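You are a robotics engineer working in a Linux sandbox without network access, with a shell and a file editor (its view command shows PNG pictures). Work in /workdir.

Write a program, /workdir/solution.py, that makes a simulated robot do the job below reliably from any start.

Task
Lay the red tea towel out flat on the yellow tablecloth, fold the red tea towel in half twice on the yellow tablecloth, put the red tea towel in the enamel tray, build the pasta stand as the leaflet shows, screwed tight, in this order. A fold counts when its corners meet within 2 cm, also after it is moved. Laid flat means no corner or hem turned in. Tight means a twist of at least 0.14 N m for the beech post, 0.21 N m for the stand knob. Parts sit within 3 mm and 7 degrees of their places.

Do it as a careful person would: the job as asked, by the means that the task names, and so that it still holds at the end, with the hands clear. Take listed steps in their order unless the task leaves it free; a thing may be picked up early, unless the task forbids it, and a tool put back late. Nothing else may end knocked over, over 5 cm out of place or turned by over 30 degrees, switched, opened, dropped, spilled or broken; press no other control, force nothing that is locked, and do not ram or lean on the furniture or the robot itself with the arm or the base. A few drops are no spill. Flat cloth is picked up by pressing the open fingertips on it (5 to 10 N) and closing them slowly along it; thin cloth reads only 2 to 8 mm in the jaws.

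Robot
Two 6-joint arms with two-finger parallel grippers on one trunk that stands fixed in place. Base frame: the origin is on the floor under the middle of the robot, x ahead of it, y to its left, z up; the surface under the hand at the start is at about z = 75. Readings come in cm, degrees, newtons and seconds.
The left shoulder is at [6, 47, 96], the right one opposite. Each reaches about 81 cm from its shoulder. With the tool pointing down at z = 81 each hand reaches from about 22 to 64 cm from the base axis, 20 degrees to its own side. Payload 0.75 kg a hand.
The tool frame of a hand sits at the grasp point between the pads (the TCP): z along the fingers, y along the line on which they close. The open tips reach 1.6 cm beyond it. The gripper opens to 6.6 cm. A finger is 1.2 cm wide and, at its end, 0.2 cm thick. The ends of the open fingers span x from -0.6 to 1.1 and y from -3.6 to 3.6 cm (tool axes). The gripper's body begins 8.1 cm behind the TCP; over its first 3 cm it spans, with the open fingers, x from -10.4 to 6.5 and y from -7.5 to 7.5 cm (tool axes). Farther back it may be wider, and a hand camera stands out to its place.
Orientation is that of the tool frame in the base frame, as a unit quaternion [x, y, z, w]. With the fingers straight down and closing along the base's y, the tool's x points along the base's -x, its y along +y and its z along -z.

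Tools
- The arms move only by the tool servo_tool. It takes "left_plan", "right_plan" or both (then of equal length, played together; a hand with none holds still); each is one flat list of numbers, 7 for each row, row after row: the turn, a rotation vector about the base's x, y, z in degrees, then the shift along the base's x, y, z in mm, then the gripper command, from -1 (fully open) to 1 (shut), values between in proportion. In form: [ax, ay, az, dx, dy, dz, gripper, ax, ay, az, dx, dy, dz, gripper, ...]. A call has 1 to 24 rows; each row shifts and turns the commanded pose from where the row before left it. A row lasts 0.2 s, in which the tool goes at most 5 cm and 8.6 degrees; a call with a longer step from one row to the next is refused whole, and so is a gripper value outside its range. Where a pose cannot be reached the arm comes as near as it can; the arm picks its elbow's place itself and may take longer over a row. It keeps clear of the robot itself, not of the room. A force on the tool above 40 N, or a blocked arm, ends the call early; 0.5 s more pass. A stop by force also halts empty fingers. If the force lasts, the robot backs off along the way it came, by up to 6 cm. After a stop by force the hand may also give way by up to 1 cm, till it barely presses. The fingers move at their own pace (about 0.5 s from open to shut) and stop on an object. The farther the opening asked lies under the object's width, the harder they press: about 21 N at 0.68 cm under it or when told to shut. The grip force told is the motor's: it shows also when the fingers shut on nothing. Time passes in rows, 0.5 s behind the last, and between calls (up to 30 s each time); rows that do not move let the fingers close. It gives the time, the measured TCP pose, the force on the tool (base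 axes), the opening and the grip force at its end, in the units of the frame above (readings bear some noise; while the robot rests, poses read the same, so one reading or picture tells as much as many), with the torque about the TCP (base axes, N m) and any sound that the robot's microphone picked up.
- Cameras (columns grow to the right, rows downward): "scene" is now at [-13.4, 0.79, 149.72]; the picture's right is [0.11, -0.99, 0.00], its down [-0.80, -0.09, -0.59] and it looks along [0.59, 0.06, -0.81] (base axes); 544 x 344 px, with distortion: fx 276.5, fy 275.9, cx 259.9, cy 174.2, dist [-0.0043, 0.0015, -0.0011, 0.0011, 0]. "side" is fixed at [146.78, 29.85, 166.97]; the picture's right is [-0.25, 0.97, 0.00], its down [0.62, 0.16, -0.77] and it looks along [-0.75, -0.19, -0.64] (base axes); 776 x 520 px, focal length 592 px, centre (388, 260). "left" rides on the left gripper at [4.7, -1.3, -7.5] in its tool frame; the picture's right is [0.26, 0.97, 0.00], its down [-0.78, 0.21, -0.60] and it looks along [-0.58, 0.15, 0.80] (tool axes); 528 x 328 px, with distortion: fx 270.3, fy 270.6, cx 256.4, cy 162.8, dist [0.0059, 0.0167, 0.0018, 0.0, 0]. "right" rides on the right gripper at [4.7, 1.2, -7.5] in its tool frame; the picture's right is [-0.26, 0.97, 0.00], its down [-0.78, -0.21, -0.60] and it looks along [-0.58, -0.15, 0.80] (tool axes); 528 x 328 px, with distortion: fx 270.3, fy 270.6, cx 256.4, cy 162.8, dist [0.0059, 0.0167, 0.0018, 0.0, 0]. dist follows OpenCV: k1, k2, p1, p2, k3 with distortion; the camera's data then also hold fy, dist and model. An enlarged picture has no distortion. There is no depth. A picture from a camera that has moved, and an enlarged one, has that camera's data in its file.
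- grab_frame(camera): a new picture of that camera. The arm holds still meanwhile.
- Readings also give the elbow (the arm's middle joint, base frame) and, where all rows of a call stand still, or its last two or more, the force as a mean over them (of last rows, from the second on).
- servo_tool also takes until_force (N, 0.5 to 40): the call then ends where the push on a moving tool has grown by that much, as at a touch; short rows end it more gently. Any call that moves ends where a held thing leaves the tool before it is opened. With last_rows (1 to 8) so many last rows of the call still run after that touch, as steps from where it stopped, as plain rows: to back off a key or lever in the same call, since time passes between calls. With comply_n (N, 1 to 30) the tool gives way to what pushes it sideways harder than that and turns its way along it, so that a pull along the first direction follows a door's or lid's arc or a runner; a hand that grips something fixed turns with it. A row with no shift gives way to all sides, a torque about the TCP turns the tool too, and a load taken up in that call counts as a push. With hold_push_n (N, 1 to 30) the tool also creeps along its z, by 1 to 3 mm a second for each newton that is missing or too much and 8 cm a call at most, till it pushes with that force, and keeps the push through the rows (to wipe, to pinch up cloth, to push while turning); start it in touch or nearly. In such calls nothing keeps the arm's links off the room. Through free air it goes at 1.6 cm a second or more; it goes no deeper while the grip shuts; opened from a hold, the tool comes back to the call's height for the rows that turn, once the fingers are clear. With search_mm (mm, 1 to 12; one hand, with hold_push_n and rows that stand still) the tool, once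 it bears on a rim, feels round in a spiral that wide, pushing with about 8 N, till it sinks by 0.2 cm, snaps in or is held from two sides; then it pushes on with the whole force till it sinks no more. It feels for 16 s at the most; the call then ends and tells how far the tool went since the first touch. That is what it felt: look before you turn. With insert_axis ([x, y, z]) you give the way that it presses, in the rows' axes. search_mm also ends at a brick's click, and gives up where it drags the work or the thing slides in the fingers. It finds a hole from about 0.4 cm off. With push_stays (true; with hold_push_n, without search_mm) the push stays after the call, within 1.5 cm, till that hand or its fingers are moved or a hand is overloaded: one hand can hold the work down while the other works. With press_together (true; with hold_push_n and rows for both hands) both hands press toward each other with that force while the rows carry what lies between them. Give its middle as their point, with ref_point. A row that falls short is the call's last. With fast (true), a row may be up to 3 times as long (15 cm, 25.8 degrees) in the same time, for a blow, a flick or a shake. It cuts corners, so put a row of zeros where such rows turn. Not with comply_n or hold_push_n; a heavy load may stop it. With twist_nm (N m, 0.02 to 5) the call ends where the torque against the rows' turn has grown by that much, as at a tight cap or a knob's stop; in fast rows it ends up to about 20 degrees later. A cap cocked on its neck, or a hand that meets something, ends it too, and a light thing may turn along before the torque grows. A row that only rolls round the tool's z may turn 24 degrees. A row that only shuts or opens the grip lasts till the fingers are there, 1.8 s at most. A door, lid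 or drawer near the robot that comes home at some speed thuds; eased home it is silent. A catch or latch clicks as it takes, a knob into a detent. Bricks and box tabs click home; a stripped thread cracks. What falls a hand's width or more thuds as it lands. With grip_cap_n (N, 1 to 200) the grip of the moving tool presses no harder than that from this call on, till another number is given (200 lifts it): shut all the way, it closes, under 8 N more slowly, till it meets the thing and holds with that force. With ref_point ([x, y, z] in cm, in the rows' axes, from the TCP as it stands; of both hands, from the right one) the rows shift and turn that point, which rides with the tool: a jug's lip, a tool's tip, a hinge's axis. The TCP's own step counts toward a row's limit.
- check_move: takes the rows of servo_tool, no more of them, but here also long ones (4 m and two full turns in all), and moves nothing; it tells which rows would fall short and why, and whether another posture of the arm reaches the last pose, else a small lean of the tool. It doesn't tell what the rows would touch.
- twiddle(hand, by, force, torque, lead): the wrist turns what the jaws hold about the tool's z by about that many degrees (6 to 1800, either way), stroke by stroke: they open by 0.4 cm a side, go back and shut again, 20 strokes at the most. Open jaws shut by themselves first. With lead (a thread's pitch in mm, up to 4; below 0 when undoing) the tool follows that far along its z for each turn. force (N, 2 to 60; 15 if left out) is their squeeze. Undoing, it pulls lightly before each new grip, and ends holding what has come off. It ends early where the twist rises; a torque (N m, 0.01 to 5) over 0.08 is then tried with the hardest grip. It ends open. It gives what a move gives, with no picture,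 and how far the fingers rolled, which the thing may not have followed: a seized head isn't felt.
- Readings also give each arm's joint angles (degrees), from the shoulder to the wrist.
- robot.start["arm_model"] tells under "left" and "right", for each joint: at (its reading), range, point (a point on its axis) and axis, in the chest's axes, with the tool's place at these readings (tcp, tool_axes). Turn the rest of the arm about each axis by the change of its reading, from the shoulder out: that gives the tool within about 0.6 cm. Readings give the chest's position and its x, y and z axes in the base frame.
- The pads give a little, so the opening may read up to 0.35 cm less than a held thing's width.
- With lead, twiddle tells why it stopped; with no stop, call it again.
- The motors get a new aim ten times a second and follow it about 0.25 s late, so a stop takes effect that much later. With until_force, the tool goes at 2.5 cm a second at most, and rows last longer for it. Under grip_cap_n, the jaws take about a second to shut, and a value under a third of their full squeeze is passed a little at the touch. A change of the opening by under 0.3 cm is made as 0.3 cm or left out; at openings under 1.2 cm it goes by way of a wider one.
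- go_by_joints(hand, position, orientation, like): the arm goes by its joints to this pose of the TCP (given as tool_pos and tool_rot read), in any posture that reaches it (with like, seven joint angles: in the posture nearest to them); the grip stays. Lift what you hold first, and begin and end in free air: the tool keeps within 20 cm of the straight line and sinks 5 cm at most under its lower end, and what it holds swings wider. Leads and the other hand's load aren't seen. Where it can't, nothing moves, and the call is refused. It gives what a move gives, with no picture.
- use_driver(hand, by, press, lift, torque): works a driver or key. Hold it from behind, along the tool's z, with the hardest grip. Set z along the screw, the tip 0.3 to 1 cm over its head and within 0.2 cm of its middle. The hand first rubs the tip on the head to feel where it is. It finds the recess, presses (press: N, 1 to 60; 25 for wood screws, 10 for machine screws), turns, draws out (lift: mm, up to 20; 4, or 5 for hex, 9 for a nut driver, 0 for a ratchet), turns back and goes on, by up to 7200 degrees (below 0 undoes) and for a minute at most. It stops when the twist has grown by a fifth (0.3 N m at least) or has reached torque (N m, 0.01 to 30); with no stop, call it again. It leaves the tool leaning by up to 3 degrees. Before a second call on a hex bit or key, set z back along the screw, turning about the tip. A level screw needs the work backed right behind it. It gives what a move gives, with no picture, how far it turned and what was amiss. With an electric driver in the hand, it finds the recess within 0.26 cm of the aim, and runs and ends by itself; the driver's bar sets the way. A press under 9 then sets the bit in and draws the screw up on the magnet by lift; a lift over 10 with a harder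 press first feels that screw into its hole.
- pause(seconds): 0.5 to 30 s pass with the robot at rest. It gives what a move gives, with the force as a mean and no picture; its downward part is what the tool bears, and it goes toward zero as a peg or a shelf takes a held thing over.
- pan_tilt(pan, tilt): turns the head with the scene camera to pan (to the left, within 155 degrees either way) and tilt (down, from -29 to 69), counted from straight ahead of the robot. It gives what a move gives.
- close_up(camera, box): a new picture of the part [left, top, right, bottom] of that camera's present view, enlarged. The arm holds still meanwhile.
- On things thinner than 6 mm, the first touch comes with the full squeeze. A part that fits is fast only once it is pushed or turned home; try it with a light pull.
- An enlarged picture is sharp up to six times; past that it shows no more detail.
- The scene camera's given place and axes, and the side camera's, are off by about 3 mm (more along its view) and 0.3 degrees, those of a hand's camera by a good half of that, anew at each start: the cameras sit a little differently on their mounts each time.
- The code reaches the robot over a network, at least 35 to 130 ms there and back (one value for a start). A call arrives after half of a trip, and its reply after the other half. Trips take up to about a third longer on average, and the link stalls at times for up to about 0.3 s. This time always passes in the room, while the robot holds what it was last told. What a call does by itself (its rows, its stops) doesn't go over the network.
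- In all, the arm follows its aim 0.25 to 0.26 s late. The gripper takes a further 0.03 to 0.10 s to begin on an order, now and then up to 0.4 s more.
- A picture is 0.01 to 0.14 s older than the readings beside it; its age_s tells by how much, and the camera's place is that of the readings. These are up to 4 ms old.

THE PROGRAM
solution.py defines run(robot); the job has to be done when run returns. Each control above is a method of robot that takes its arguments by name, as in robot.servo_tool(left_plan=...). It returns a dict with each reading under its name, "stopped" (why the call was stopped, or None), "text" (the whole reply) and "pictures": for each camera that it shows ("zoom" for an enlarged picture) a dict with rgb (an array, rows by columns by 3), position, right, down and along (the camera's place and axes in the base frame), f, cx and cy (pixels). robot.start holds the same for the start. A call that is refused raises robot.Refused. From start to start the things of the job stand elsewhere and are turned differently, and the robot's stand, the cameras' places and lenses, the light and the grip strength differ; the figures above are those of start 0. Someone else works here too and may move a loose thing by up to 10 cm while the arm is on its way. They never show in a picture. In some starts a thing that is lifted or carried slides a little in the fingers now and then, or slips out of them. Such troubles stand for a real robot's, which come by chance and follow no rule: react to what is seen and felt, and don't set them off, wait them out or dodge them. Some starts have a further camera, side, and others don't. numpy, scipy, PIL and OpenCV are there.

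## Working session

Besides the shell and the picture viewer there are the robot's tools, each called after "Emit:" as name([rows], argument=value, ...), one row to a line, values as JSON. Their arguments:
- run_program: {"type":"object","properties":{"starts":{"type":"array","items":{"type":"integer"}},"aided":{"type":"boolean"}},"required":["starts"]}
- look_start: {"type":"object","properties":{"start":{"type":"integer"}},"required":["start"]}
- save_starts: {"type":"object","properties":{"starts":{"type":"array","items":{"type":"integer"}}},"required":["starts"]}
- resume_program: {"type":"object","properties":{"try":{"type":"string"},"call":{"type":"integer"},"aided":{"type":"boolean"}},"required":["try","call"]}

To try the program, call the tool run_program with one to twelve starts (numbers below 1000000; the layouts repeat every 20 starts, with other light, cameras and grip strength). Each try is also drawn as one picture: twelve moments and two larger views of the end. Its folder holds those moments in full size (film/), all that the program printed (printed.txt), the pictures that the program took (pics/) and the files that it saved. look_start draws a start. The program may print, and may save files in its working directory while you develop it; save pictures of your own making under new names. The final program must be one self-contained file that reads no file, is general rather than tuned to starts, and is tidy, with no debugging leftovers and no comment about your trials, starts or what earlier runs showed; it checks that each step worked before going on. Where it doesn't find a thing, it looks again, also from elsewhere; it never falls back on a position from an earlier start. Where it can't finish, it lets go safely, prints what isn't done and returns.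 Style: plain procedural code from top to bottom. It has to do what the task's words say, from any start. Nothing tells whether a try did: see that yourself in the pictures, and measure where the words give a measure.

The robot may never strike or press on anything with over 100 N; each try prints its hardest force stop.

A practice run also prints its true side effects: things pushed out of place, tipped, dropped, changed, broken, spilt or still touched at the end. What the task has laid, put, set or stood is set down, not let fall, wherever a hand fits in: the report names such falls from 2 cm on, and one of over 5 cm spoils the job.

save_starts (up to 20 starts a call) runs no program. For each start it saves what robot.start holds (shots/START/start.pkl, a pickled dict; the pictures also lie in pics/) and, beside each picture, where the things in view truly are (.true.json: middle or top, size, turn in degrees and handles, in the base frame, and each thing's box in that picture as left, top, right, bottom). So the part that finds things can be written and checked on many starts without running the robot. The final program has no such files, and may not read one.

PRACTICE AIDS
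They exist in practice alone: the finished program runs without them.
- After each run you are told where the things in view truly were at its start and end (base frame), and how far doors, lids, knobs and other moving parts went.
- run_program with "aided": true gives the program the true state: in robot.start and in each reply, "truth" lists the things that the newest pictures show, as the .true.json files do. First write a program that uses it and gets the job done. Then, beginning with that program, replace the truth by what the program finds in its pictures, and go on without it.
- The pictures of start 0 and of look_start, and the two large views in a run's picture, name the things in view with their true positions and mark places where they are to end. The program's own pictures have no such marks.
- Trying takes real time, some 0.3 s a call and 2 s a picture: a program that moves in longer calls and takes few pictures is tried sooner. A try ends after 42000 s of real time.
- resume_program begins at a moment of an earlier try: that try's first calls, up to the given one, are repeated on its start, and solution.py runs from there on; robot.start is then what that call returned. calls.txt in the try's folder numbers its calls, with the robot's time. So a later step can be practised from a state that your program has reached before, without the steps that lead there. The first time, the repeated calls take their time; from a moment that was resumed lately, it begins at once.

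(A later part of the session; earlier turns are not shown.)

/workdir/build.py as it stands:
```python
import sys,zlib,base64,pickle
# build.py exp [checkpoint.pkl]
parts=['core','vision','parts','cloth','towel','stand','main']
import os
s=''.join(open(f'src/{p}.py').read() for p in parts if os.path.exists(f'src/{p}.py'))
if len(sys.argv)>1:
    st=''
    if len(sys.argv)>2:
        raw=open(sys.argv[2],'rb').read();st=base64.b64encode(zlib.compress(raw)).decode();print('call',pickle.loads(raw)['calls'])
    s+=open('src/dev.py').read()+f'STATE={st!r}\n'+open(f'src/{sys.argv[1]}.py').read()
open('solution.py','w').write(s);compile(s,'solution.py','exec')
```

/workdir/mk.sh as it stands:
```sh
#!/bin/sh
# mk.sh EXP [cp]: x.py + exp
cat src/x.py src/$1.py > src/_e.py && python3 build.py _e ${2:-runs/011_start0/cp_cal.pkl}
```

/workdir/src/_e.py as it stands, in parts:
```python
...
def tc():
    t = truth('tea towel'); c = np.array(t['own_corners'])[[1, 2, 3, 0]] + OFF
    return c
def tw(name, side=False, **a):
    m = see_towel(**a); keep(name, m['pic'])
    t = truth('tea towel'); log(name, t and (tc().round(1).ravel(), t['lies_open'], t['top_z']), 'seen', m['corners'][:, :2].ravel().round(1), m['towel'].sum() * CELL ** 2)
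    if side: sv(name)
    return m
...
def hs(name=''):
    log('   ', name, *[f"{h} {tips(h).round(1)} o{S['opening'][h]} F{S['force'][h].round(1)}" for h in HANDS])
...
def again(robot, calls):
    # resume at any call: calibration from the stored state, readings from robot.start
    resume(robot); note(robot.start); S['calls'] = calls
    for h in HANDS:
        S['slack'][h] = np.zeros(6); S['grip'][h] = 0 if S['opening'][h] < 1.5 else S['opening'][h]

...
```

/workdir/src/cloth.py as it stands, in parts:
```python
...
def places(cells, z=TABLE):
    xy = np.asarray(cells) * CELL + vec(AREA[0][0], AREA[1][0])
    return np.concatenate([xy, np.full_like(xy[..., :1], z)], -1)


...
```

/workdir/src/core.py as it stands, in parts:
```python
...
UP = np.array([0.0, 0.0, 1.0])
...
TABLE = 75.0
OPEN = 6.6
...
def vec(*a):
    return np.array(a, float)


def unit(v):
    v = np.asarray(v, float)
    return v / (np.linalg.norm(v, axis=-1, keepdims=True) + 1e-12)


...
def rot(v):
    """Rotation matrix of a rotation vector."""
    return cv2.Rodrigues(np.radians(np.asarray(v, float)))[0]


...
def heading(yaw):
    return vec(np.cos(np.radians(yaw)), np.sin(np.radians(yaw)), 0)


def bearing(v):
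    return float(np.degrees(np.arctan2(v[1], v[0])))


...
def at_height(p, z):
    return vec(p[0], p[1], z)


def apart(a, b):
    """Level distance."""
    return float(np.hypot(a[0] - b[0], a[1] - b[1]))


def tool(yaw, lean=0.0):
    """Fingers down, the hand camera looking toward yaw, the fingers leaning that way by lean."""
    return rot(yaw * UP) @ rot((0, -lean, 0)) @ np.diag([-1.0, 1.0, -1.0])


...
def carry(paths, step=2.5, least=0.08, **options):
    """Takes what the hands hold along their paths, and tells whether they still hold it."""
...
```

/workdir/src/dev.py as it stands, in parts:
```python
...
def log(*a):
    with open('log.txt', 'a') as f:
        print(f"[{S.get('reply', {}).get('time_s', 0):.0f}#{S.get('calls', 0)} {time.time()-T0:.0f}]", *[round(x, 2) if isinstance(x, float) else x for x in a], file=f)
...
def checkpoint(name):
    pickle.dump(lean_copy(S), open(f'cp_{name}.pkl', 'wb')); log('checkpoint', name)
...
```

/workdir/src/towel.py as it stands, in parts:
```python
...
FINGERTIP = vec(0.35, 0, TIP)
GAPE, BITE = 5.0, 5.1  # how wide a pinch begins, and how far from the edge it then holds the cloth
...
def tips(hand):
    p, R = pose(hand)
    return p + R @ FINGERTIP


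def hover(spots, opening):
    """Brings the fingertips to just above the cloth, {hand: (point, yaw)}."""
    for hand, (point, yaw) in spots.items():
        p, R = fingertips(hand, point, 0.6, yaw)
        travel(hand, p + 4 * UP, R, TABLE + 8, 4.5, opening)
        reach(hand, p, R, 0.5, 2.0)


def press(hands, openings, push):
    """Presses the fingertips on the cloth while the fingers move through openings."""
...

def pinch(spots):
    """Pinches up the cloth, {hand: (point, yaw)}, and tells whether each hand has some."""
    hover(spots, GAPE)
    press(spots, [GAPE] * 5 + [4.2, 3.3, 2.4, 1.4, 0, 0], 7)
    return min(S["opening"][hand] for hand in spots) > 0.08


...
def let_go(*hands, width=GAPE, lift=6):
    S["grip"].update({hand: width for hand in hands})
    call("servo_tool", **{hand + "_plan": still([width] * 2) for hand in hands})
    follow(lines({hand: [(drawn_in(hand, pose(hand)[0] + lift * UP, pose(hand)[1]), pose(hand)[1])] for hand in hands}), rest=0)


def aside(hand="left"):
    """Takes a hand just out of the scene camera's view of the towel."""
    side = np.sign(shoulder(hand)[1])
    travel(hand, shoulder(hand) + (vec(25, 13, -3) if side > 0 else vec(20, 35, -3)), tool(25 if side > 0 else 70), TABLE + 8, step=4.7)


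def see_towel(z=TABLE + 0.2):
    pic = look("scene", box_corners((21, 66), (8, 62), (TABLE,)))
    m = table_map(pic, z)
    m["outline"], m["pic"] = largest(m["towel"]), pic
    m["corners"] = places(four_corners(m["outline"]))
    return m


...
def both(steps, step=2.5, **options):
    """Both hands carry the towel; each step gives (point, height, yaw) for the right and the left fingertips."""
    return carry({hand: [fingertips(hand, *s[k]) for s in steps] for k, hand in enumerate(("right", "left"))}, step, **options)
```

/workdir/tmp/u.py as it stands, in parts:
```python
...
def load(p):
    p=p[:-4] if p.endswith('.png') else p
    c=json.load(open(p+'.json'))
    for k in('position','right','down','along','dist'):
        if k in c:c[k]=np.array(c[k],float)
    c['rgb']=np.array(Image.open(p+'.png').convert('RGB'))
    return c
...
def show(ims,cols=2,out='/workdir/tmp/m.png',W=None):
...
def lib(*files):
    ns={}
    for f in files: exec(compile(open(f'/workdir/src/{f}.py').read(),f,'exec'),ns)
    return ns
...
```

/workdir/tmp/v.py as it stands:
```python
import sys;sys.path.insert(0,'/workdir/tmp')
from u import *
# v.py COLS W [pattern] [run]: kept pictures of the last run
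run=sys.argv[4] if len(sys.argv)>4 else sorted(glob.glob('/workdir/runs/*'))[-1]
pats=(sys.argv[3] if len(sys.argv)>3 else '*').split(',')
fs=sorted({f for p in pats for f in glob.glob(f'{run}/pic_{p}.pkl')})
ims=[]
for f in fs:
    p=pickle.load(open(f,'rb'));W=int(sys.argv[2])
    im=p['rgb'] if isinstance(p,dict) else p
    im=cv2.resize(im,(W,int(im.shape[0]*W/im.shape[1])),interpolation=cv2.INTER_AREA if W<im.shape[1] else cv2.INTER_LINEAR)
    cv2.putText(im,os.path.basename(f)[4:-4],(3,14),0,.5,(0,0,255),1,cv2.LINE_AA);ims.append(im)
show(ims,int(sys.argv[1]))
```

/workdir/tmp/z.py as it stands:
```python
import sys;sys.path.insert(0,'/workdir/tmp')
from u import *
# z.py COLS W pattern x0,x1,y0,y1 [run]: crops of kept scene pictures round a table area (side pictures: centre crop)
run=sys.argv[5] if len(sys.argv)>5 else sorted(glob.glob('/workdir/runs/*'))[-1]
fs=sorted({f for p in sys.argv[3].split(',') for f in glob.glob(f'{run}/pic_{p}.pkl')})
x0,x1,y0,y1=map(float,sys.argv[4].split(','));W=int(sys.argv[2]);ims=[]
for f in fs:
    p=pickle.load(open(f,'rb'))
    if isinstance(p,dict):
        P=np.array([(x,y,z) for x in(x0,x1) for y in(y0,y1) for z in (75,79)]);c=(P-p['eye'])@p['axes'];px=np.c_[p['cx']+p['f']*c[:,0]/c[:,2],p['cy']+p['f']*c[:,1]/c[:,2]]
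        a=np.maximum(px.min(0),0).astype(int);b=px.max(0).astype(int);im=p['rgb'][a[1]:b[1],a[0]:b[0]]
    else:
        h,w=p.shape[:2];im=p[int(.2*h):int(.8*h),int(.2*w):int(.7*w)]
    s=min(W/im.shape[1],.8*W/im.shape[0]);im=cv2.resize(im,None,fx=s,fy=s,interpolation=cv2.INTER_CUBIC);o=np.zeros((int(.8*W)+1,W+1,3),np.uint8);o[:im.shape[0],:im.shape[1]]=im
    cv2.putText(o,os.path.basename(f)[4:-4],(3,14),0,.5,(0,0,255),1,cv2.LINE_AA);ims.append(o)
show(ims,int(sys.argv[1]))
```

View /workdir/tmp/m.png

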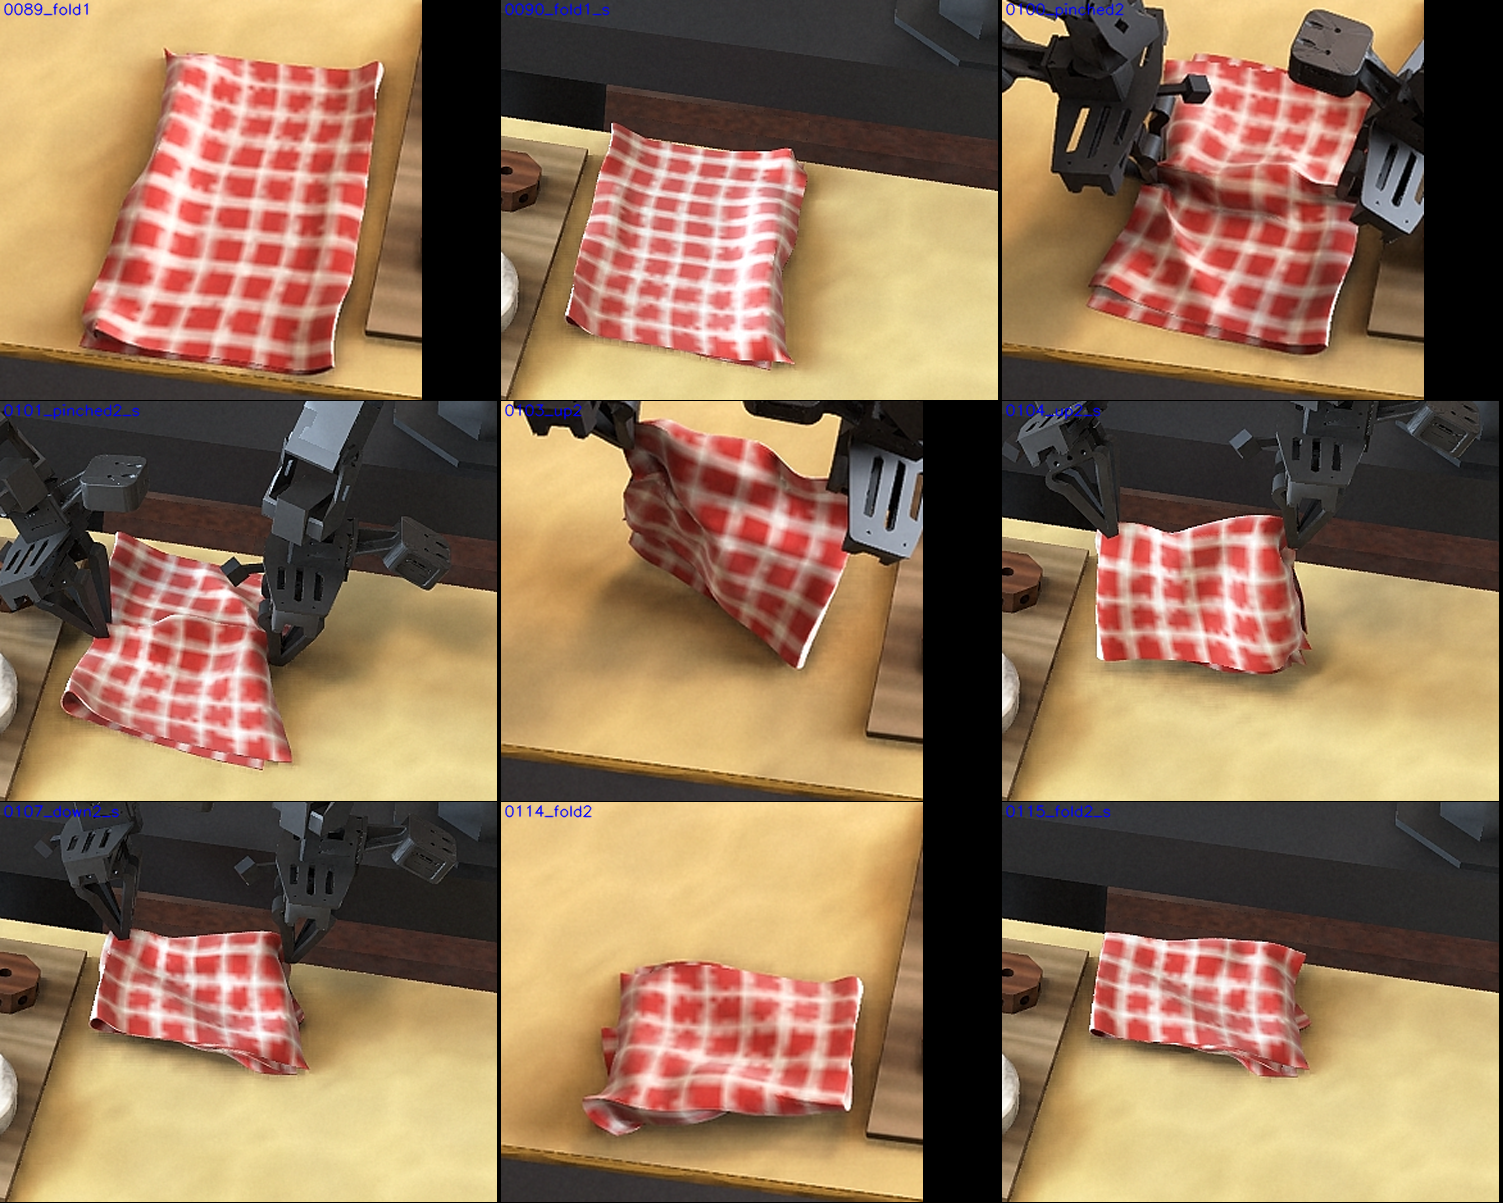

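```bash
cd /workdir && cat tmp/u.py | head -60; tail -30 runs/025_start0/calls.txt | cut -c1-220; ls runs/025_start0/pics | head
```

```text
import json,pickle,numpy as np,cv2,glob,os
from PIL import Image
def load(p):
    p=p[:-4] if p.endswith('.png') else p
    c=json.load(open(p+'.json'))
    for k in('position','right','down','along','dist'):
        if k in c:c[k]=np.array(c[k],float)
    c['rgb']=np.array(Image.open(p+'.png').convert('RGB'))
    return c
def proj(c,P):
    P=np.asarray(P,float);d=P-c['position']
    z=d@c['along'];x=d@c['right']/z;y=d@c['down']/z
    if 'dist' in c:
        k1,k2,p1,p2,k3=c['dist'];r2=x*x+y*y;s=1+k1*r2+k2*r2**2+k3*r2**3
        x,y=x*s+2*p1*x*y+p2*(r2+2*x*x),y*s+p1*(r2+2*y*y)+2*p2*x*y
    return np.stack([c['cx']+c['f']*x,c['cy']+c.get('fy',c['f'])*y],-1)
def top(c,x0,x1,y0,y1,z,s):
    X,Y=np.meshgrid(np.arange(x1,x0,-1/s),np.arange(y1,y0,-1/s),indexing='ij')
    uv=proj(c,np.stack([X,Y,np.full_like(X,z)],-1)).astype(np.float32)
    return cv2.remap(c['rgb'],uv[...,0]-.5,uv[...,1]-.5,cv2.INTER_LINEAR)
def grid(im,x0,x1,y0,y1,s,step=10):
    im=im.copy()
    for x in range(int(np.ceil(x0/step))*step,int(x1),step):
        r=int((x1-x)*s);cv2.line(im,(0,r),(im.shape[1],r),(0,120,255),1);cv2.putText(im,str(x),(2,r-2),0,.4,(0,0,255),1)
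    for y in range(int(np.ceil(y0/step))*step,int(y1),step):
        r=int((y1-y)*s);cv2.line(im,(r,0),(r,im.shape[0]),(0,120,255),1);cv2.putText(im,str(y),(r+2,12),0,.4,(0,0,255),1)
    return im
def show(ims,cols=2,out='/workdir/tmp/m.png',W=None):
    if W: ims=[cv2.resize(i,(W,int(i.shape[0]*W/i.shape[1])),interpolation=cv2.INTER_AREA if W<i.shape[1] else cv2.INTER_LINEAR) for i in ims]
    H=max(i.shape[0] for i in ims);W=max(i.shape[1] for i in ims)
    rows=(len(ims)+cols-1)//cols
    M=np.zeros((H*rows,W*cols,3),np.uint8)
    for k,i in enumerate(ims):
        if i.ndim==2:i=np.dstack([i]*3)
        M[(k//cols)*H:(k//cols)*H+i.shape[0],(k%cols)*W:(k%cols)*W+i.shape[1]]=i
    Image.fromarray(M).save(out)
def lib(*files):
    ns={}
    for f in files: exec(compile(open(f'/workdir/src/{f}.py').read(),f,'exec'),ns)
    return ns
def overlay(ns,pic,shapes,covers=(),col=(0,255,0),im=None,s=1):
    if im is None: im=cv2.resize(pic['rgb'],None,fx=s,fy=s,interpolation=cv2.INTER_LINEAR)
    _,px,_=ns['edges'](pic,shapes,covers)
    for u in px: cv2.circle(im,tuple(int(v) for v in np.round(((u+.5)*s-.5)*16)),10,col,-1,cv2.LINE_AA,4)
    return im
def fit_params(ns,pics,fn,x0,sig,widths=(6,4,3,2,2,1.5),covers=None):
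    """fn(x,k)->shapes for picture k"""
    from scipy.optimize import least_squares
    x=np.array(x0,float);sig=np.array(sig,float)
    def raw(pic,shapes):
        h=ns['hidden'];ins=ns['inside']
        ns['hidden']=lambda p,e,s:np.zeros(len(p),bool);ns['inside']=lambda pic,px,m=0:np.ones(len(px),bool)
        q={k:v for k,v in pic.items() if k!='blind'}
        r=ns['edges'](q,shapes);ns['hidden']=h;ns['inside']=ins
        return r
    for w in widths:
        A=[];b=[];W=[]
        for k,pic in enumerate(pics):
            sh=fn(x,k);P,px,n=ns['edges'](pic,sh,covers[k] if covers else ())
            if len(P)<3: continue
86 157.7 s servo_tool
87 161.5 s servo_tool
88 162.5 s servo_tool
89 162.6 s close_up
90 162.8 s close_up
91 162.9 s close_up
92 165.7 s servo_tool
93 166.8 s servo_tool
94 168.4 s servo_tool
95 172.2 s servo_tool
96 173.4 s servo_tool
97 174.8 s servo_tool
98 176.6 s servo_tool
99 185.4 s servo_tool
100 185.4 s close_up
101 185.6 s close_up
102 188.2 s servo_tool
103 188.4 s close_up
104 188.5 s close_up
105 192.2 s servo_tool
106 192.3 s close_up
107 192.4 s close_up
108 194.1 s servo_tool
109 195.5 s servo_tool
110 197.9 s servo_tool
111 199.1 s servo_tool
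112 203.2 s servo_tool
113 204.2 s servo_tool
114 204.3 s close_up
115 204.4 s close_up
069_zoom.json
069_zoom.png
070_zoom.json
070_zoom.png
083_zoom.json
083_zoom.png
084_zoom.json
084_zoom.png
094_zoom.json
094_zoom.png
```

```bash
cd /workdir && cat > tmp/t13.py <<'E'
import sys;sys.path.insert(0,'/workdir/tmp')
from u import *
ns=lib('core','vision');ims=[]
for f,P in(('0071_pinched',[(40.8,38.8,75.1),(42.1,14.6,75.6)]),('0081_down',[(48.9,15.7,76.7),(25,14.3,77)]),('0100_pinched2',[(38,30.1,75.1),(38.5,15.2,75.6)])):
    p=pickle.load(open(f'runs/025_start0/pic_{f}.pkl','rb'))
    for q in P:
        u=ns['project'](p,np.array(q));im=cv2.resize(cv2.getRectSubPix(p['rgb'],(160,120),tuple(map(float,u))),None,fx=3,fy=3,interpolation=cv2.INTER_CUBIC)
        im=(255*(im/255.)**.6).astype(np.uint8);cv2.drawMarker(im,(240,180),(0,255,0),cv2.MARKER_CROSS,14,1)
        v=(ns['project'](p,np.array(q)+(1,0,0))-u)*3;cv2.circle(im,(int(240+v[0]),int(180+v[1])),2,(0,0,255),-1);ims.append(im)
show(ims,3)
E
python3 tmp/t13.py
```

```text
(no output)
```

View /workdir/tmp/m.png

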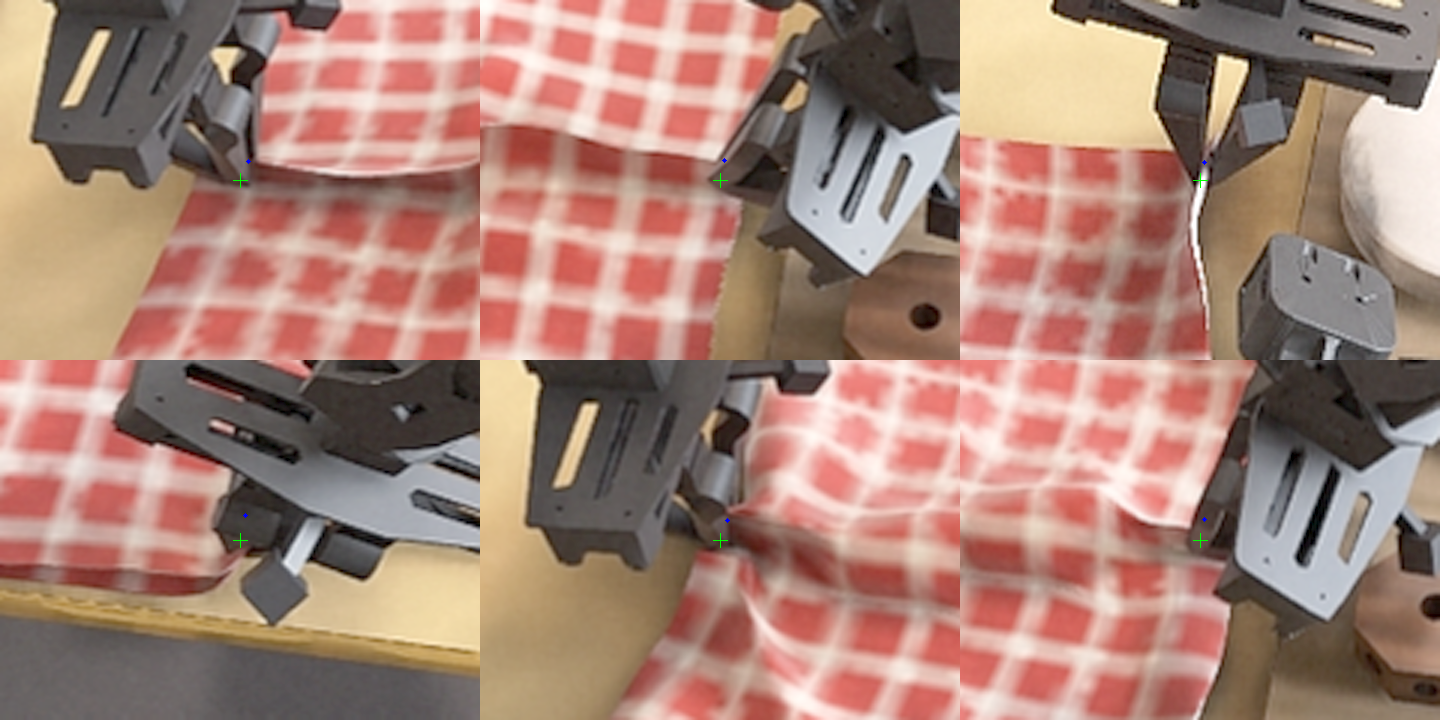

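```bash
cd /workdir && cat > src/e16.py <<'E'

def held(point, h, yaw, lean, toward=90):
    R = rot(lean * heading(toward - 90)) @ tool(yaw)
    return at_height(point, TABLE + h) - R @ FINGERTIP, R
def go(*steps, step=2.5): return carry({hand: [s[k] for s in steps] for k, hand in enumerate(('right', 'left'))}, step)
def fold1(bias=0.4, taut=0.7):
    c = tc(); v = unit(at_height(c[2] - c[1], 0)); u = np.cross(v, UP); yaw = bearing(v)
    a, b = c[1] - (18.85 + bias) * u + 1.5 * v, c[2] - (18.85 + bias) * u - 1.5 * v
    log(a, b)
    if not pinch(dict(right=(a, yaw - 12), left=(b, yaw))): return hs('empty')
    hs('pinched'); tw('pinched')
    r, l = tips('right'), tips('left'); span = apart(r, l) + taut; l = r + span * unit(l - r)
    if not both([((r, 2, yaw - 12), (l, 2, yaw)), ((r, 22, yaw), (l, 21, yaw))], 3): return hs('lost')
    hs('up'); tw('up', 1)
    def bar(x, y, h, a, lean): return held(vec(x, y, 0), h, a, lean, 76), held(vec(x, y + 1.0 * np.sin(np.radians(lean)) ** 2 * (1 - a / 90), 0) + span * heading(a), h + 0.5 * (lean / 70) ** 2, a, 12 * (1 - a / 90), 90)
    if not go(bar(33, 18, 22, 60, 45), bar(28, 23, 22, 30, 55), bar(25.3, 30.3, 21, 0, 75)): return hs('lost')
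    go(bar(25.3, 30.3, 19, 0, 75), step=1); hs('turned'); tw('turned', 1)
    go(bar(25.3, 29.8, 17, 0, 72), bar(25.3, 28, 15, 0, 66), bar(25.3, 25.3, 12.5, 0, 58), bar(25.3, 20.6, 7.8, 0, 45), bar(25.3, 16.7, 4.2, 0, 33), bar(25.3, 14.6, 2.7, 0, 28), step=1.6); hs('down'); tw('down', 1)
    let_go('left', 'right', width=3); aside('right'); aside(); tw('fold1', 1); checkpoint('fold1')
    return True
def fold2(taut=0.8):
    c = tc()
    u = unit(at_height(c[2] + c[3] - c[1] - c[0], 0)); v = np.cross(UP, u); yaw = bearing(v)
    mid = (c[1] + c[2]) / 2
    m = see_towel(); out = places(m['outline']); line = out[abs((out - mid) @ u) < 1.5]
    a, b = mid + (((line - mid) @ v).min() + 1.2) * v, mid + (((line - mid) @ v).max() - 0.4) * v
    log(mid, a, b)
    if not pinch(dict(right=(a, yaw - 10), left=(b, yaw))): return hs('empty')
    hs('pinched2'); tw('pinched2', 1)
    r, l = tips('right'), tips('left'); l = l + taut * v
    def at(dx, h, dr=0): return (r + dx * u, h + dr, yaw), (l + dx * u, h, yaw)
    if not both([at(0, 2), at(1, 15, 1.5)], 2.5): return hs('lost')
    hs('up2'); tw('up2', 1)
    both([at(0.5, 12, -.5), at(-0.7, 10, -.5), at(-3.5, 7, -.5), at(-8, 3.5, -.7), at(-10.5, 2.5, -.7)], 1.6); hs('down2'); tw('down2', 1)
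    let_go('left', 'right', width=3.5); aside('right'); aside(); tw('fold2', 1); checkpoint('fold2')
def run(robot):
    again(robot, 51); tw('flat')
    fold1() and fold2()
E
./mk.sh e16 runs/019_start0/cp_laid.pkl
```

```text
call 39
```

Emit:
resume_program(try="022_start0", call=51, aided=true)

```text
start 0: the program ran to its end; ended at 122 s after 9 calls; force stops 0; side effects: towel tray was pushed out of place; pasta towel is still touched; picture: runs/026_start0/film.png
truly, at the start (base frame, cm): red tea towel middle [46.5, 27.4, 76.0], its own corners [[29.7, 34.5, 75.1], [28.4, 21.3, 75.1], [63.8, 21.8, 75.1], [61.5, 36.3, 75.1]], 51% lying open; yellow tablecloth top [58.6, 16.1, 75.0], turned -90.0 degrees; towel tray top [39.6, 48.6, 75.4], turned -75.0 degrees; marble foot middle [50.1, 3.1, 77.6], turned -90.0 degrees; walnut hub middle [34.6, 5.1, 77.0], turned -90.0 degrees; brass washer middle [49.1, -12.9, 76.9], turned -90.0 degrees; drying rod middle [36.1, -2.4, 77.1], turned -90.0 degrees; drying rod middle [36.1, -6.2, 77.1], turned -90.0 degrees; drying rod middle [36.1, -10.0, 77.1], turned -90.0 degrees; drying rod middle [36.1, -13.8, 77.1], turned -90.0 degrees; drying rod middle [36.1, -17.6, 77.1], turned -90.0 degrees; drying rod middle [36.1, -21.4, 77.1], turned -90.0 degrees; drying rod middle [36.1, -25.2, 77.1], turned -90.0 degrees; drying rod middle [36.1, -29.0, 77.1], turned -90.0 degrees; beech post middle [55.6, -17.8, 77.7], turned 0.0 degrees; stand knob middle [49.1, -20.9, 77.4], turned -90.0 degrees
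truly, at the end (base frame, cm): red tea towel middle [42.1, 20.2, 81.5], its own corners [[26.3, 25.6, 75.6], [46.1, 14.5, 78.9], [43.6, 8.9, 79.1], [55.3, 29.2, 75.1]], 41% lying open; yellow tablecloth top [58.6, 16.1, 75.0], turned -90.0 degrees; towel tray top [40.0, 62.4, 75.4], turned -90.0 degrees; marble foot middle [50.1, 3.1, 77.6], turned -90.0 degrees; walnut hub middle [34.6, 5.1, 77.0], turned -90.0 degrees; brass washer middle [49.1, -12.9, 76.9], turned -90.0 degrees; drying rod middle [36.1, -2.4, 77.1], turned -90.0 degrees; drying rod middle [36.1, -6.2, 77.1], turned -90.0 degrees; drying rod middle [36.1, -10.0, 77.1], turned -90.0 degrees; drying rod middle [36.1, -13.8, 77.1], turned -90.0 degrees; drying rod middle [36.1, -17.6, 77.1], turned -90.0 degrees; drying rod middle [36.1, -21.4, 77.1], turned -90.0 degrees; drying rod middle [36.1, -25.2, 77.1], turned -90.0 degrees; drying rod middle [36.1, -29.0, 77.1], turned -90.0 degrees; beech post middle [55.6, -17.8, 77.7], turned 0.0 degrees; stand knob middle [49.1, -20.9, 77.4], turned -90.0 degrees
```

```bash
cd /workdir && cat runs/026_start0/log.txt && python3 tmp/z.py 4 400 '*up_s,*turned_s,*fold1*,*pinched2*,*up2*,*down2_s,*fold2*' 22,53,11,35
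```

```text
[100#52 1] flat (array([24.2, 13.8, 75.1, 61.9, 12.8, 75.1, 61.4, 40.8, 75.1, 24.6, 41.4, 75.9]), 1.0, 76.5) seen [61.  40.8 25.2 40.8 24.6 14.  61.6 13. ] 1010.04
[100#52 1] [42.63 14.01 75.1 ] [42.18 39.01 75.1 ]
[119#58 77]     pinched left [42.  39.  75.1] o0.4 F[1.7 0.8 9.4] right [42.9 14.2 75.7] o0.4 F[-4.5 -7.   9.4]
[119#59 79] pinched (array([27.3, 11.8, 75.1, 60.2, 13. , 75.1, 59.7, 41.2, 75.1, 22.8, 39.2, 75.7]), 0.94, 76.9) seen [27.8 12.  59.8 18.  59.2 41.2 23.4 39.2] 901.0
[122#60 92]     lost left [42.1 39.7 95.9] o0.0 F[ 0.3 -0.1 -3.2] right [43.  14.6 95.2] o0.25 F[ 3.6  6.8 -1.3]Traceback (most recent call last):
  File "/workdir/tmp/z.py", line 16, in <module>
    show(ims,int(sys.argv[1]))
    ~~~~^^^^^^^^^^^^^^^^^^^^^^
  File "/workdir/tmp/u.py", line 30, in show
    H=max(i.shape[0] for i in ims);W=max(i.shape[1] for i in ims)
ValueError: max() iterable argument is empty
```

View /workdir/tmp/m.png

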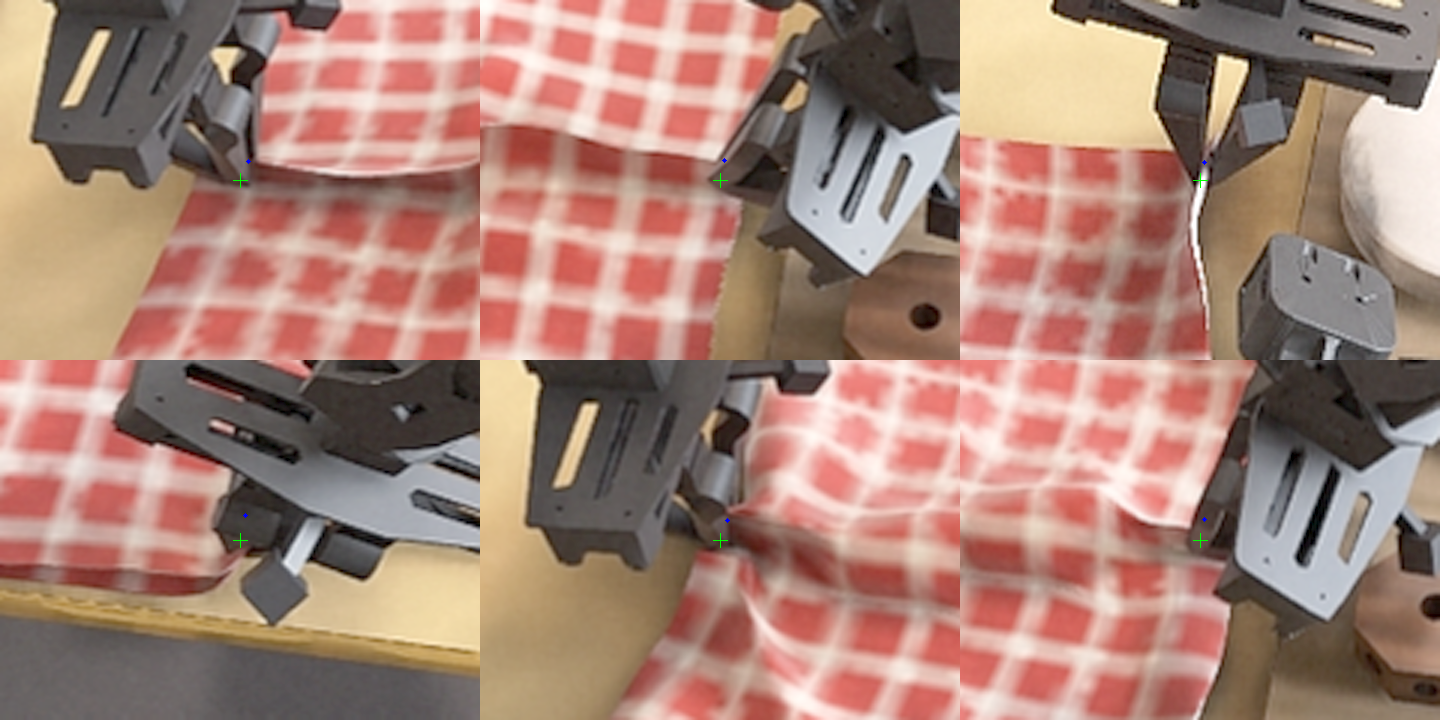

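```bash
cd /workdir && python3 tmp/v.py 2 760 '*' && cat runs/026_start0/calls.txt | tail -9
```

```text
52 100.5 s close_up
53 103.3 s servo_tool
54 105.0 s servo_tool
55 108.4 s servo_tool
56 109.6 s servo_tool
57 111.0 s servo_tool
58 119.2 s servo_tool
59 119.3 s close_up
60 122.2 s servo_tool
```

View /workdir/tmp/m.png

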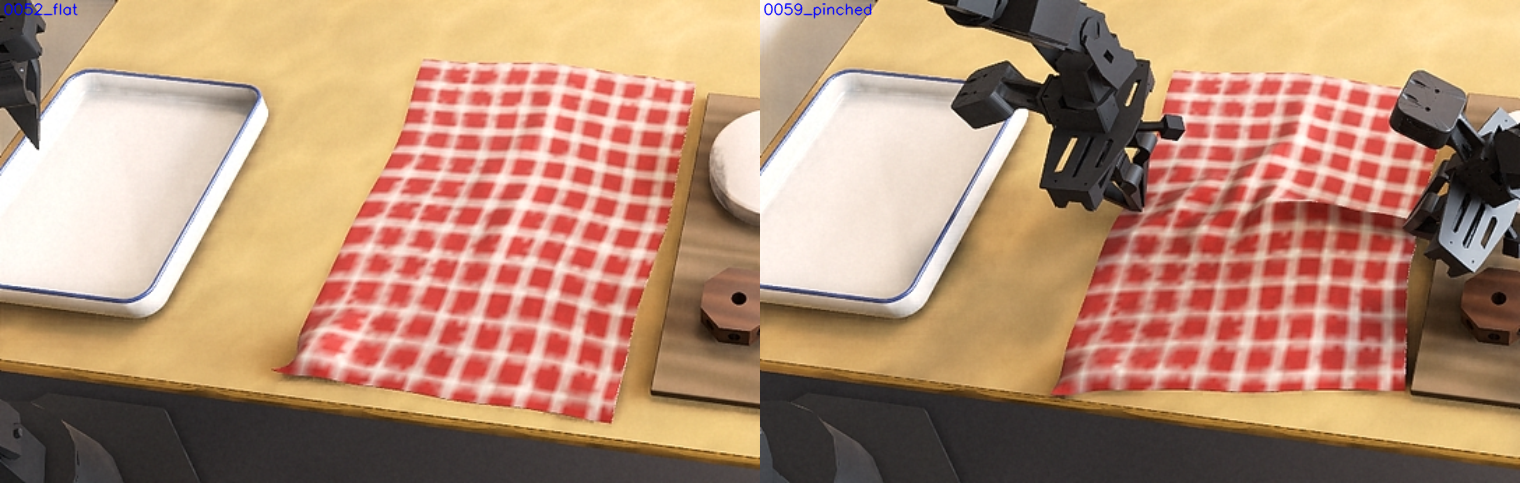

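```bash
cd /workdir && python3 - <<'E'
s=open('src/e16.py').read()
s=s.replace("""    a, b = c[1] - (18.85 + bias) * u + 1.5 * v, c[2] - (18.85 + bias) * u - 1.5 * v
""","""    mid = (c[1] + c[2]) / 2 - (18.85 + bias) * u
    out = places(see_towel()['outline']); line = (out[abs((out - mid) @ u) < 3] - mid) @ v
    a, b = mid + (line[line < 0].max() + 1.4) * v, mid + (line[line > 0].min() - 1.5) * v
""")
open('src/e16.py','w').write(s)
E
./mk.sh e16 runs/019_start0/cp_laid.pkl
```

```text
call 39
```

Emit:
resume_program(try="022_start0", call=51, aided=true)

```text
start 0: the program ran to its end; ended at 122 s after 10 calls; force stops 0; side effects: towel tray was pushed out of place; pasta towel is still touched; picture: runs/027_start0/film.png
truly, at the start (base frame, cm): red tea towel middle [46.5, 27.4, 76.0], its own corners [[29.7, 34.5, 75.1], [28.4, 21.3, 75.1], [63.8, 21.8, 75.1], [61.5, 36.3, 75.1]], 51% lying open; yellow tablecloth top [58.6, 16.1, 75.0], turned -90.0 degrees; towel tray top [39.6, 48.6, 75.4], turned -75.0 degrees; marble foot middle [50.1, 3.1, 77.6], turned -90.0 degrees; walnut hub middle [34.6, 5.1, 77.0], turned -90.0 degrees; brass washer middle [49.1, -12.9, 76.9], turned -90.0 degrees; drying rod middle [36.1, -2.4, 77.1], turned -90.0 degrees; drying rod middle [36.1, -6.2, 77.1], turned -90.0 degrees; drying rod middle [36.1, -10.0, 77.1], turned -90.0 degrees; drying rod middle [36.1, -13.8, 77.1], turned -90.0 degrees; drying rod middle [36.1, -17.6, 77.1], turned -90.0 degrees; drying rod middle [36.1, -21.4, 77.1], turned -90.0 degrees; drying rod middle [36.1, -25.2, 77.1], turned -90.0 degrees; drying rod middle [36.1, -29.0, 77.1], turned -90.0 degrees; beech post middle [55.6, -17.8, 77.7], turned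 0.0 degrees; stand knob middle [49.1, -20.9, 77.4], turned -90.0 degrees
truly, at the end (base frame, cm): red tea towel middle [44.3, 26.5, 75.2], its own corners [[27.1, 41.8, 75.7], [26.4, 14.0, 75.1], [59.5, 11.2, 75.1], [63.3, 38.4, 75.1]], 93% lying open; yellow tablecloth top [58.6, 16.1, 75.0], turned -90.0 degrees; towel tray top [40.0, 62.4, 75.4], turned -90.0 degrees; marble foot middle [50.1, 3.1, 77.6], turned -90.0 degrees; walnut hub middle [34.6, 5.1, 77.0], turned -90.0 degrees; brass washer middle [49.1, -12.9, 76.9], turned -90.0 degrees; drying rod middle [36.1, -2.4, 77.1], turned -90.0 degrees; drying rod middle [36.1, -6.2, 77.1], turned -90.0 degrees; drying rod middle [36.1, -10.0, 77.1], turned -90.0 degrees; drying rod middle [36.1, -13.8, 77.1], turned -90.0 degrees; drying rod middle [36.1, -17.6, 77.1], turned -90.0 degrees; drying rod middle [36.1, -21.4, 77.1], turned -90.0 degrees; drying rod middle [36.1, -25.2, 77.1], turned -90.0 degrees; drying rod middle [36.1, -29.0, 77.1], turned -90.0 degrees; beech post middle [55.6, -17.8, 77.7], turned 0.0 degrees; stand knob middle [49.1, -20.9, 77.4], turned -90.0 degrees
```

```bash
cd /workdir && cat runs/027_start0/log.txt && python3 tmp/z.py 4 400 '*pinched,*up_s,*turned_s,*fold1*,*pinched2*,*up2*,*down2_s,*fold2*' 22,53,11,35
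```

```text
[100#52 1] flat (array([24.2, 13.8, 75.1, 61.9, 12.8, 75.1, 61.4, 40.8, 75.1, 24.6, 41.4, 75.9]), 1.0, 76.5) seen [61.  40.8 25.2 40.8 24.6 14.  61.6 13. ] 1010.04
[100#53 1] [42.61 14.85 75.1 ] [42.19 38.45 75.1 ]
[122#61 66]     empty left [42.7 38.3 75.1] o0.0 F[-3.6  1.2  8.8] right [43.  15.2 75.7] o0.4 F[-4.4 -7.2  9.2]Traceback (most recent call last):
  File "/workdir/tmp/z.py", line 16, in <module>
    show(ims,int(sys.argv[1]))
    ~~~~^^^^^^^^^^^^^^^^^^^^^^
  File "/workdir/tmp/u.py", line 30, in show
    H=max(i.shape[0] for i in ims);W=max(i.shape[1] for i in ims)
ValueError: max() iterable argument is empty
```

View /workdir/tmp/m.png

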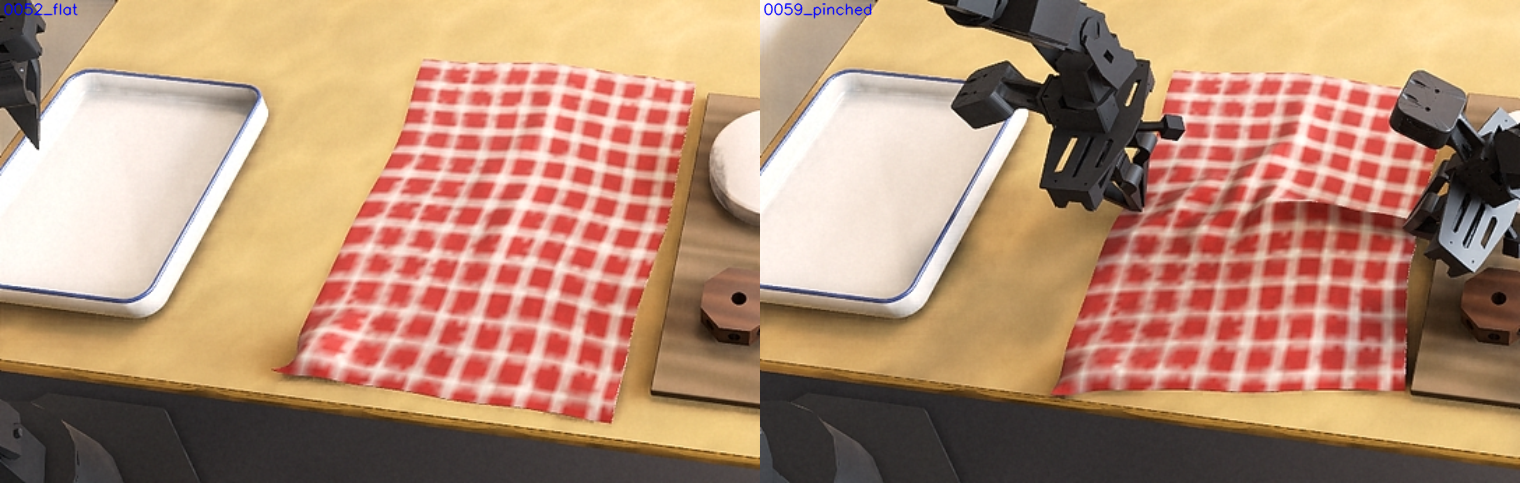

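```bash
cd /workdir && python3 - <<'E'
s=open('src/towel.py').read()
s=s.replace('''def pinch(spots):
    """Pinches up the cloth, {hand: (point, yaw)}, and tells whether each hand has some."""
    hover(spots, GAPE)
    press(spots, [GAPE] * 5 + [4.2, 3.3, 2.4, 1.4, 0, 0], 7)''','''def pinch(spots, gape=GAPE):
    """Pinches up the cloth, {hand: (point, yaw)}, and tells whether each hand has some."""
    hover(spots, gape)
    press(spots, [gape] * 4 + list(np.linspace(gape, 1.4, int(gape))) + [0, 0], 7)''')
open('src/towel.py','w').write(s)
s=open('src/e16.py').read()
s=s.replace("bias=0.4","bias=0.0").replace("left=(b, yaw))): return hs('empty')","left=(b, yaw)), OPEN): return hs('empty'), tw('empty', 1)")
open('src/e16.py','w').write(s)
s=open('tmp/z.py').read()
s=s.replace("x0,x1,y0,y1=map","fs=fs or sorted(glob.glob(f'{run}/pic_*.pkl'))[-2:]\nx0,x1,y0,y1=map");open('tmp/z.py','w').write(s)
E
sed -i 's/    fold1() and fold2()/    fold1() is True and fold2()/' src/e16.py; ./mk.sh e16 runs/019_start0/cp_laid.pkl
```

```text
call 39
```

Emit:
resume_program(try="022_start0", call=51, aided=true)

```text
start 0: the program ran to its end; ended at 186 s after 50 calls; force stops 0; side effects: towel tray was pushed out of place; picture: runs/028_start0/film.png
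truly, at the start (base frame, cm): red tea towel middle [46.5, 27.4, 76.0], its own corners [[29.7, 34.5, 75.1], [28.4, 21.3, 75.1], [63.8, 21.8, 75.1], [61.5, 36.3, 75.1]], 51% lying open; yellow tablecloth top [58.6, 16.1, 75.0], turned -90.0 degrees; towel tray top [39.6, 48.6, 75.4], turned -75.0 degrees; marble foot middle [50.1, 3.1, 77.6], turned -90.0 degrees; walnut hub middle [34.6, 5.1, 77.0], turned -90.0 degrees; brass washer middle [49.1, -12.9, 76.9], turned -90.0 degrees; drying rod middle [36.1, -2.4, 77.1], turned -90.0 degrees; drying rod middle [36.1, -6.2, 77.1], turned -90.0 degrees; drying rod middle [36.1, -10.0, 77.1], turned -90.0 degrees; drying rod middle [36.1, -13.8, 77.1], turned -90.0 degrees; drying rod middle [36.1, -17.6, 77.1], turned -90.0 degrees; drying rod middle [36.1, -21.4, 77.1], turned -90.0 degrees; drying rod middle [36.1, -25.2, 77.1], turned -90.0 degrees; drying rod middle [36.1, -29.0, 77.1], turned -90.0 degrees; beech post middle [55.6, -17.8, 77.7], turned 0.0 degrees; stand knob middle [49.1, -20.9, 77.4], turned -90.0 degrees
truly, at the end (base frame, cm): red tea towel middle [30.7, 20.3, 76.2], its own corners [[34.7, 31.7, 75.1], [32.7, 30.9, 75.6], [30.7, 22.4, 75.1], [40.3, 22.4, 75.1]], 32% lying open; yellow tablecloth top [58.6, 16.1, 75.0], turned -90.0 degrees; towel tray top [40.0, 62.4, 75.4], turned -90.0 degrees; marble foot middle [50.1, 3.1, 77.6], turned -90.0 degrees; walnut hub middle [34.6, 5.1, 77.0], turned -90.0 degrees; brass washer middle [49.1, -12.9, 76.9], turned -90.0 degrees; drying rod middle [36.1, -2.4, 77.1], turned -90.0 degrees; drying rod middle [36.1, -6.2, 77.1], turned -90.0 degrees; drying rod middle [36.1, -10.0, 77.1], turned -90.0 degrees; drying rod middle [36.1,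 -13.8, 77.1], turned -90.0 degrees; drying rod middle [36.1, -17.6, 77.1], turned -90.0 degrees; drying rod middle [36.1, -21.4, 77.1], turned -90.0 degrees; drying rod middle [36.1, -25.2, 77.1], turned -90.0 degrees; drying rod middle [36.1, -29.0, 77.1], turned -90.0 degrees; beech post middle [55.6, -17.7, 77.7], turned 0.0 degrees; stand knob middle [49.1, -20.9, 77.4], turned -90.0 degrees
```

```bash
cd /workdir && cat runs/028_start0/log.txt && python3 tmp/z.py 4 400 '*pinched,*up_s,*turned_s,*fold1*,*pinched2*,*up2*,*down2_s,*fold2*,*empty*' 22,53,11,35
```

```text
[100#52 1] flat (array([24.2, 13.8, 75.1, 61.9, 12.8, 75.1, 61.4, 40.8, 75.1, 24.6, 41.4, 75.9]), 1.0, 76.5) seen [61.  40.8 25.2 40.8 24.6 14.  61.6 13. ] 1010.04
[100#53 1] [43.01 14.85 75.1 ] [42.59 38.45 75.1 ]
[120#59 86]     pinched left [42.6 38.4 75.1] o0.43 F[0.7 0.3 9.2] right [43.3 15.2 75.7] o0.4 F[-4.6 -5.8  9.9]
[120#60 87] pinched (array([27.1, 13.2, 75.1, 59.6, 13.2, 75.1, 58.4, 41.2, 75.1, 25.6, 41. , 75.7]), 0.89, 77.7) seen [27.6 13.2 59.2 17.8 58.  41.2 26.2 41. ] 835.04
[123#61 102]     up left [42.7 39.2 95.8] o0.25 F[ 0.1 -0.2 -3.5] right [43.8 15.5 95.2] o0.25 F[-1.5 -1.6 -4.2]
[123#62 103] up (array([44.3, 15.2, 77.8, 44. , 14.4, 78. , 44.6, 41.6, 79.2, 44. , 42.6, 78.9]), 0.09, 97.4) seen [47.4 44.2 47.  15.4 65.6 22.4 64.4 56. ] 675.52
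[130#65 128]     turned left [49.2 31.1 94. ] o0.25 F[ 4.4 -1.8  1.6] right [25.2 30.3 93. ] o0.25 F[ 1.  -0.3  2.2]
[130#66 129] turned (array([24.1, 31.2, 78.1, 25.2, 31.2, 75.5, 51.3, 28.4, 77.5, 51.4, 31.6, 77.5]), 0.11, 95.6) seen [60.2 41.2 36.6 41.8 25.8 32.6 62.2 37.4] 123.68
[134#68 148]     down left [48.9 15.1 77.1] o0.25 F[-9.   6.7  1.2] right [24.9 14.  76.9] o0.25 F[ 4.   8.  -3.4]
[134#69 149] down (array([22.9, 30.6, 75.2, 23.2, 30.6, 75.1, 49.2, 28.8, 75.1, 50.6, 31.8, 75.6]), 0.5, 78.7) seen [50.6 31.6 23.2 30.4 24.  14.4 51.2 16.4] 412.04
[147#77 176] fold1 (array([22.9, 30.4, 75.2, 23.2, 30.6, 75.1, 49.2, 28.8, 75.1, 50.6, 31.8, 75.6]), 0.52, 76.9) seen [50.6 31.6 23.4 30.2 23.6 12.2 51.6 13.6] 512.24
[147#78 177] checkpoint fold1
[147#79 178] [36.2  29.65 75.1 ] [36.05 13.79 75.1 ] [36.21 30.81 75.1 ]
[166#85 263]     pinched2 left [36.4 31.1 75.1] o1.08 F[ 3.  -0.6 10.2] right [36.3 14.7 75.6] o0.47 F[-3.1 -4.8  8.3]
[166#86 265] pinched2 (array([26.1, 31.2, 75.1, 24.6, 30.6, 75.1, 47. , 29.4, 75.1, 48.2, 32.4, 75.5]), 0.43, 77.8) seen [45.2 15.2 48.2 32.4 24.8 30.4 26.8 13.6] 358.56
[169#88 283]     up2 left [37.4 31.9 89.9] o1.01 F[-0.4 -1.3 -4.7] right [37.2 14.8 89.5] o0.29 F[-0.6 -1.6 -3.5]
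[169#89 284] up2 (array([36.4, 29.6, 79.3, 31.7, 23.2, 75.1, 41.5, 22.8, 75.1, 37.8, 31.8, 77.6]), 0.17, 91.7) seen [37.4 12.  50.  19.8 52.  39.4 32.2 22.8] 303.32
[173#91 308]     down2 left [26.1 31.8 78.4] o1.01 F[ 5.  -3.1 -3. ] right [25.8 14.4 78.3] o0.29 F[0.8 2.6 1.7]
[173#92 309] down2 (array([33.1, 31. , 76. , 31.1, 22.6, 75.1, 40.7, 22.6, 75.1, 35.1, 32. , 75.1]), 0.28, 80.2) seen [37.6 30.4 28.4 33.  25.6 16.8 33.  18.4] 113.84
[186#100 345] fold2 (array([33.1, 31.2, 75.6, 31.1, 22.6, 75.1, 40.7, 22.6, 75.1, 35.1, 32. , 75.1]), 0.32, 79.1) seen [25.  12.4 38.2 11.6 36.8 32.4 22.8 30.8] 311.88
[186#101 346] checkpoint fold2
```

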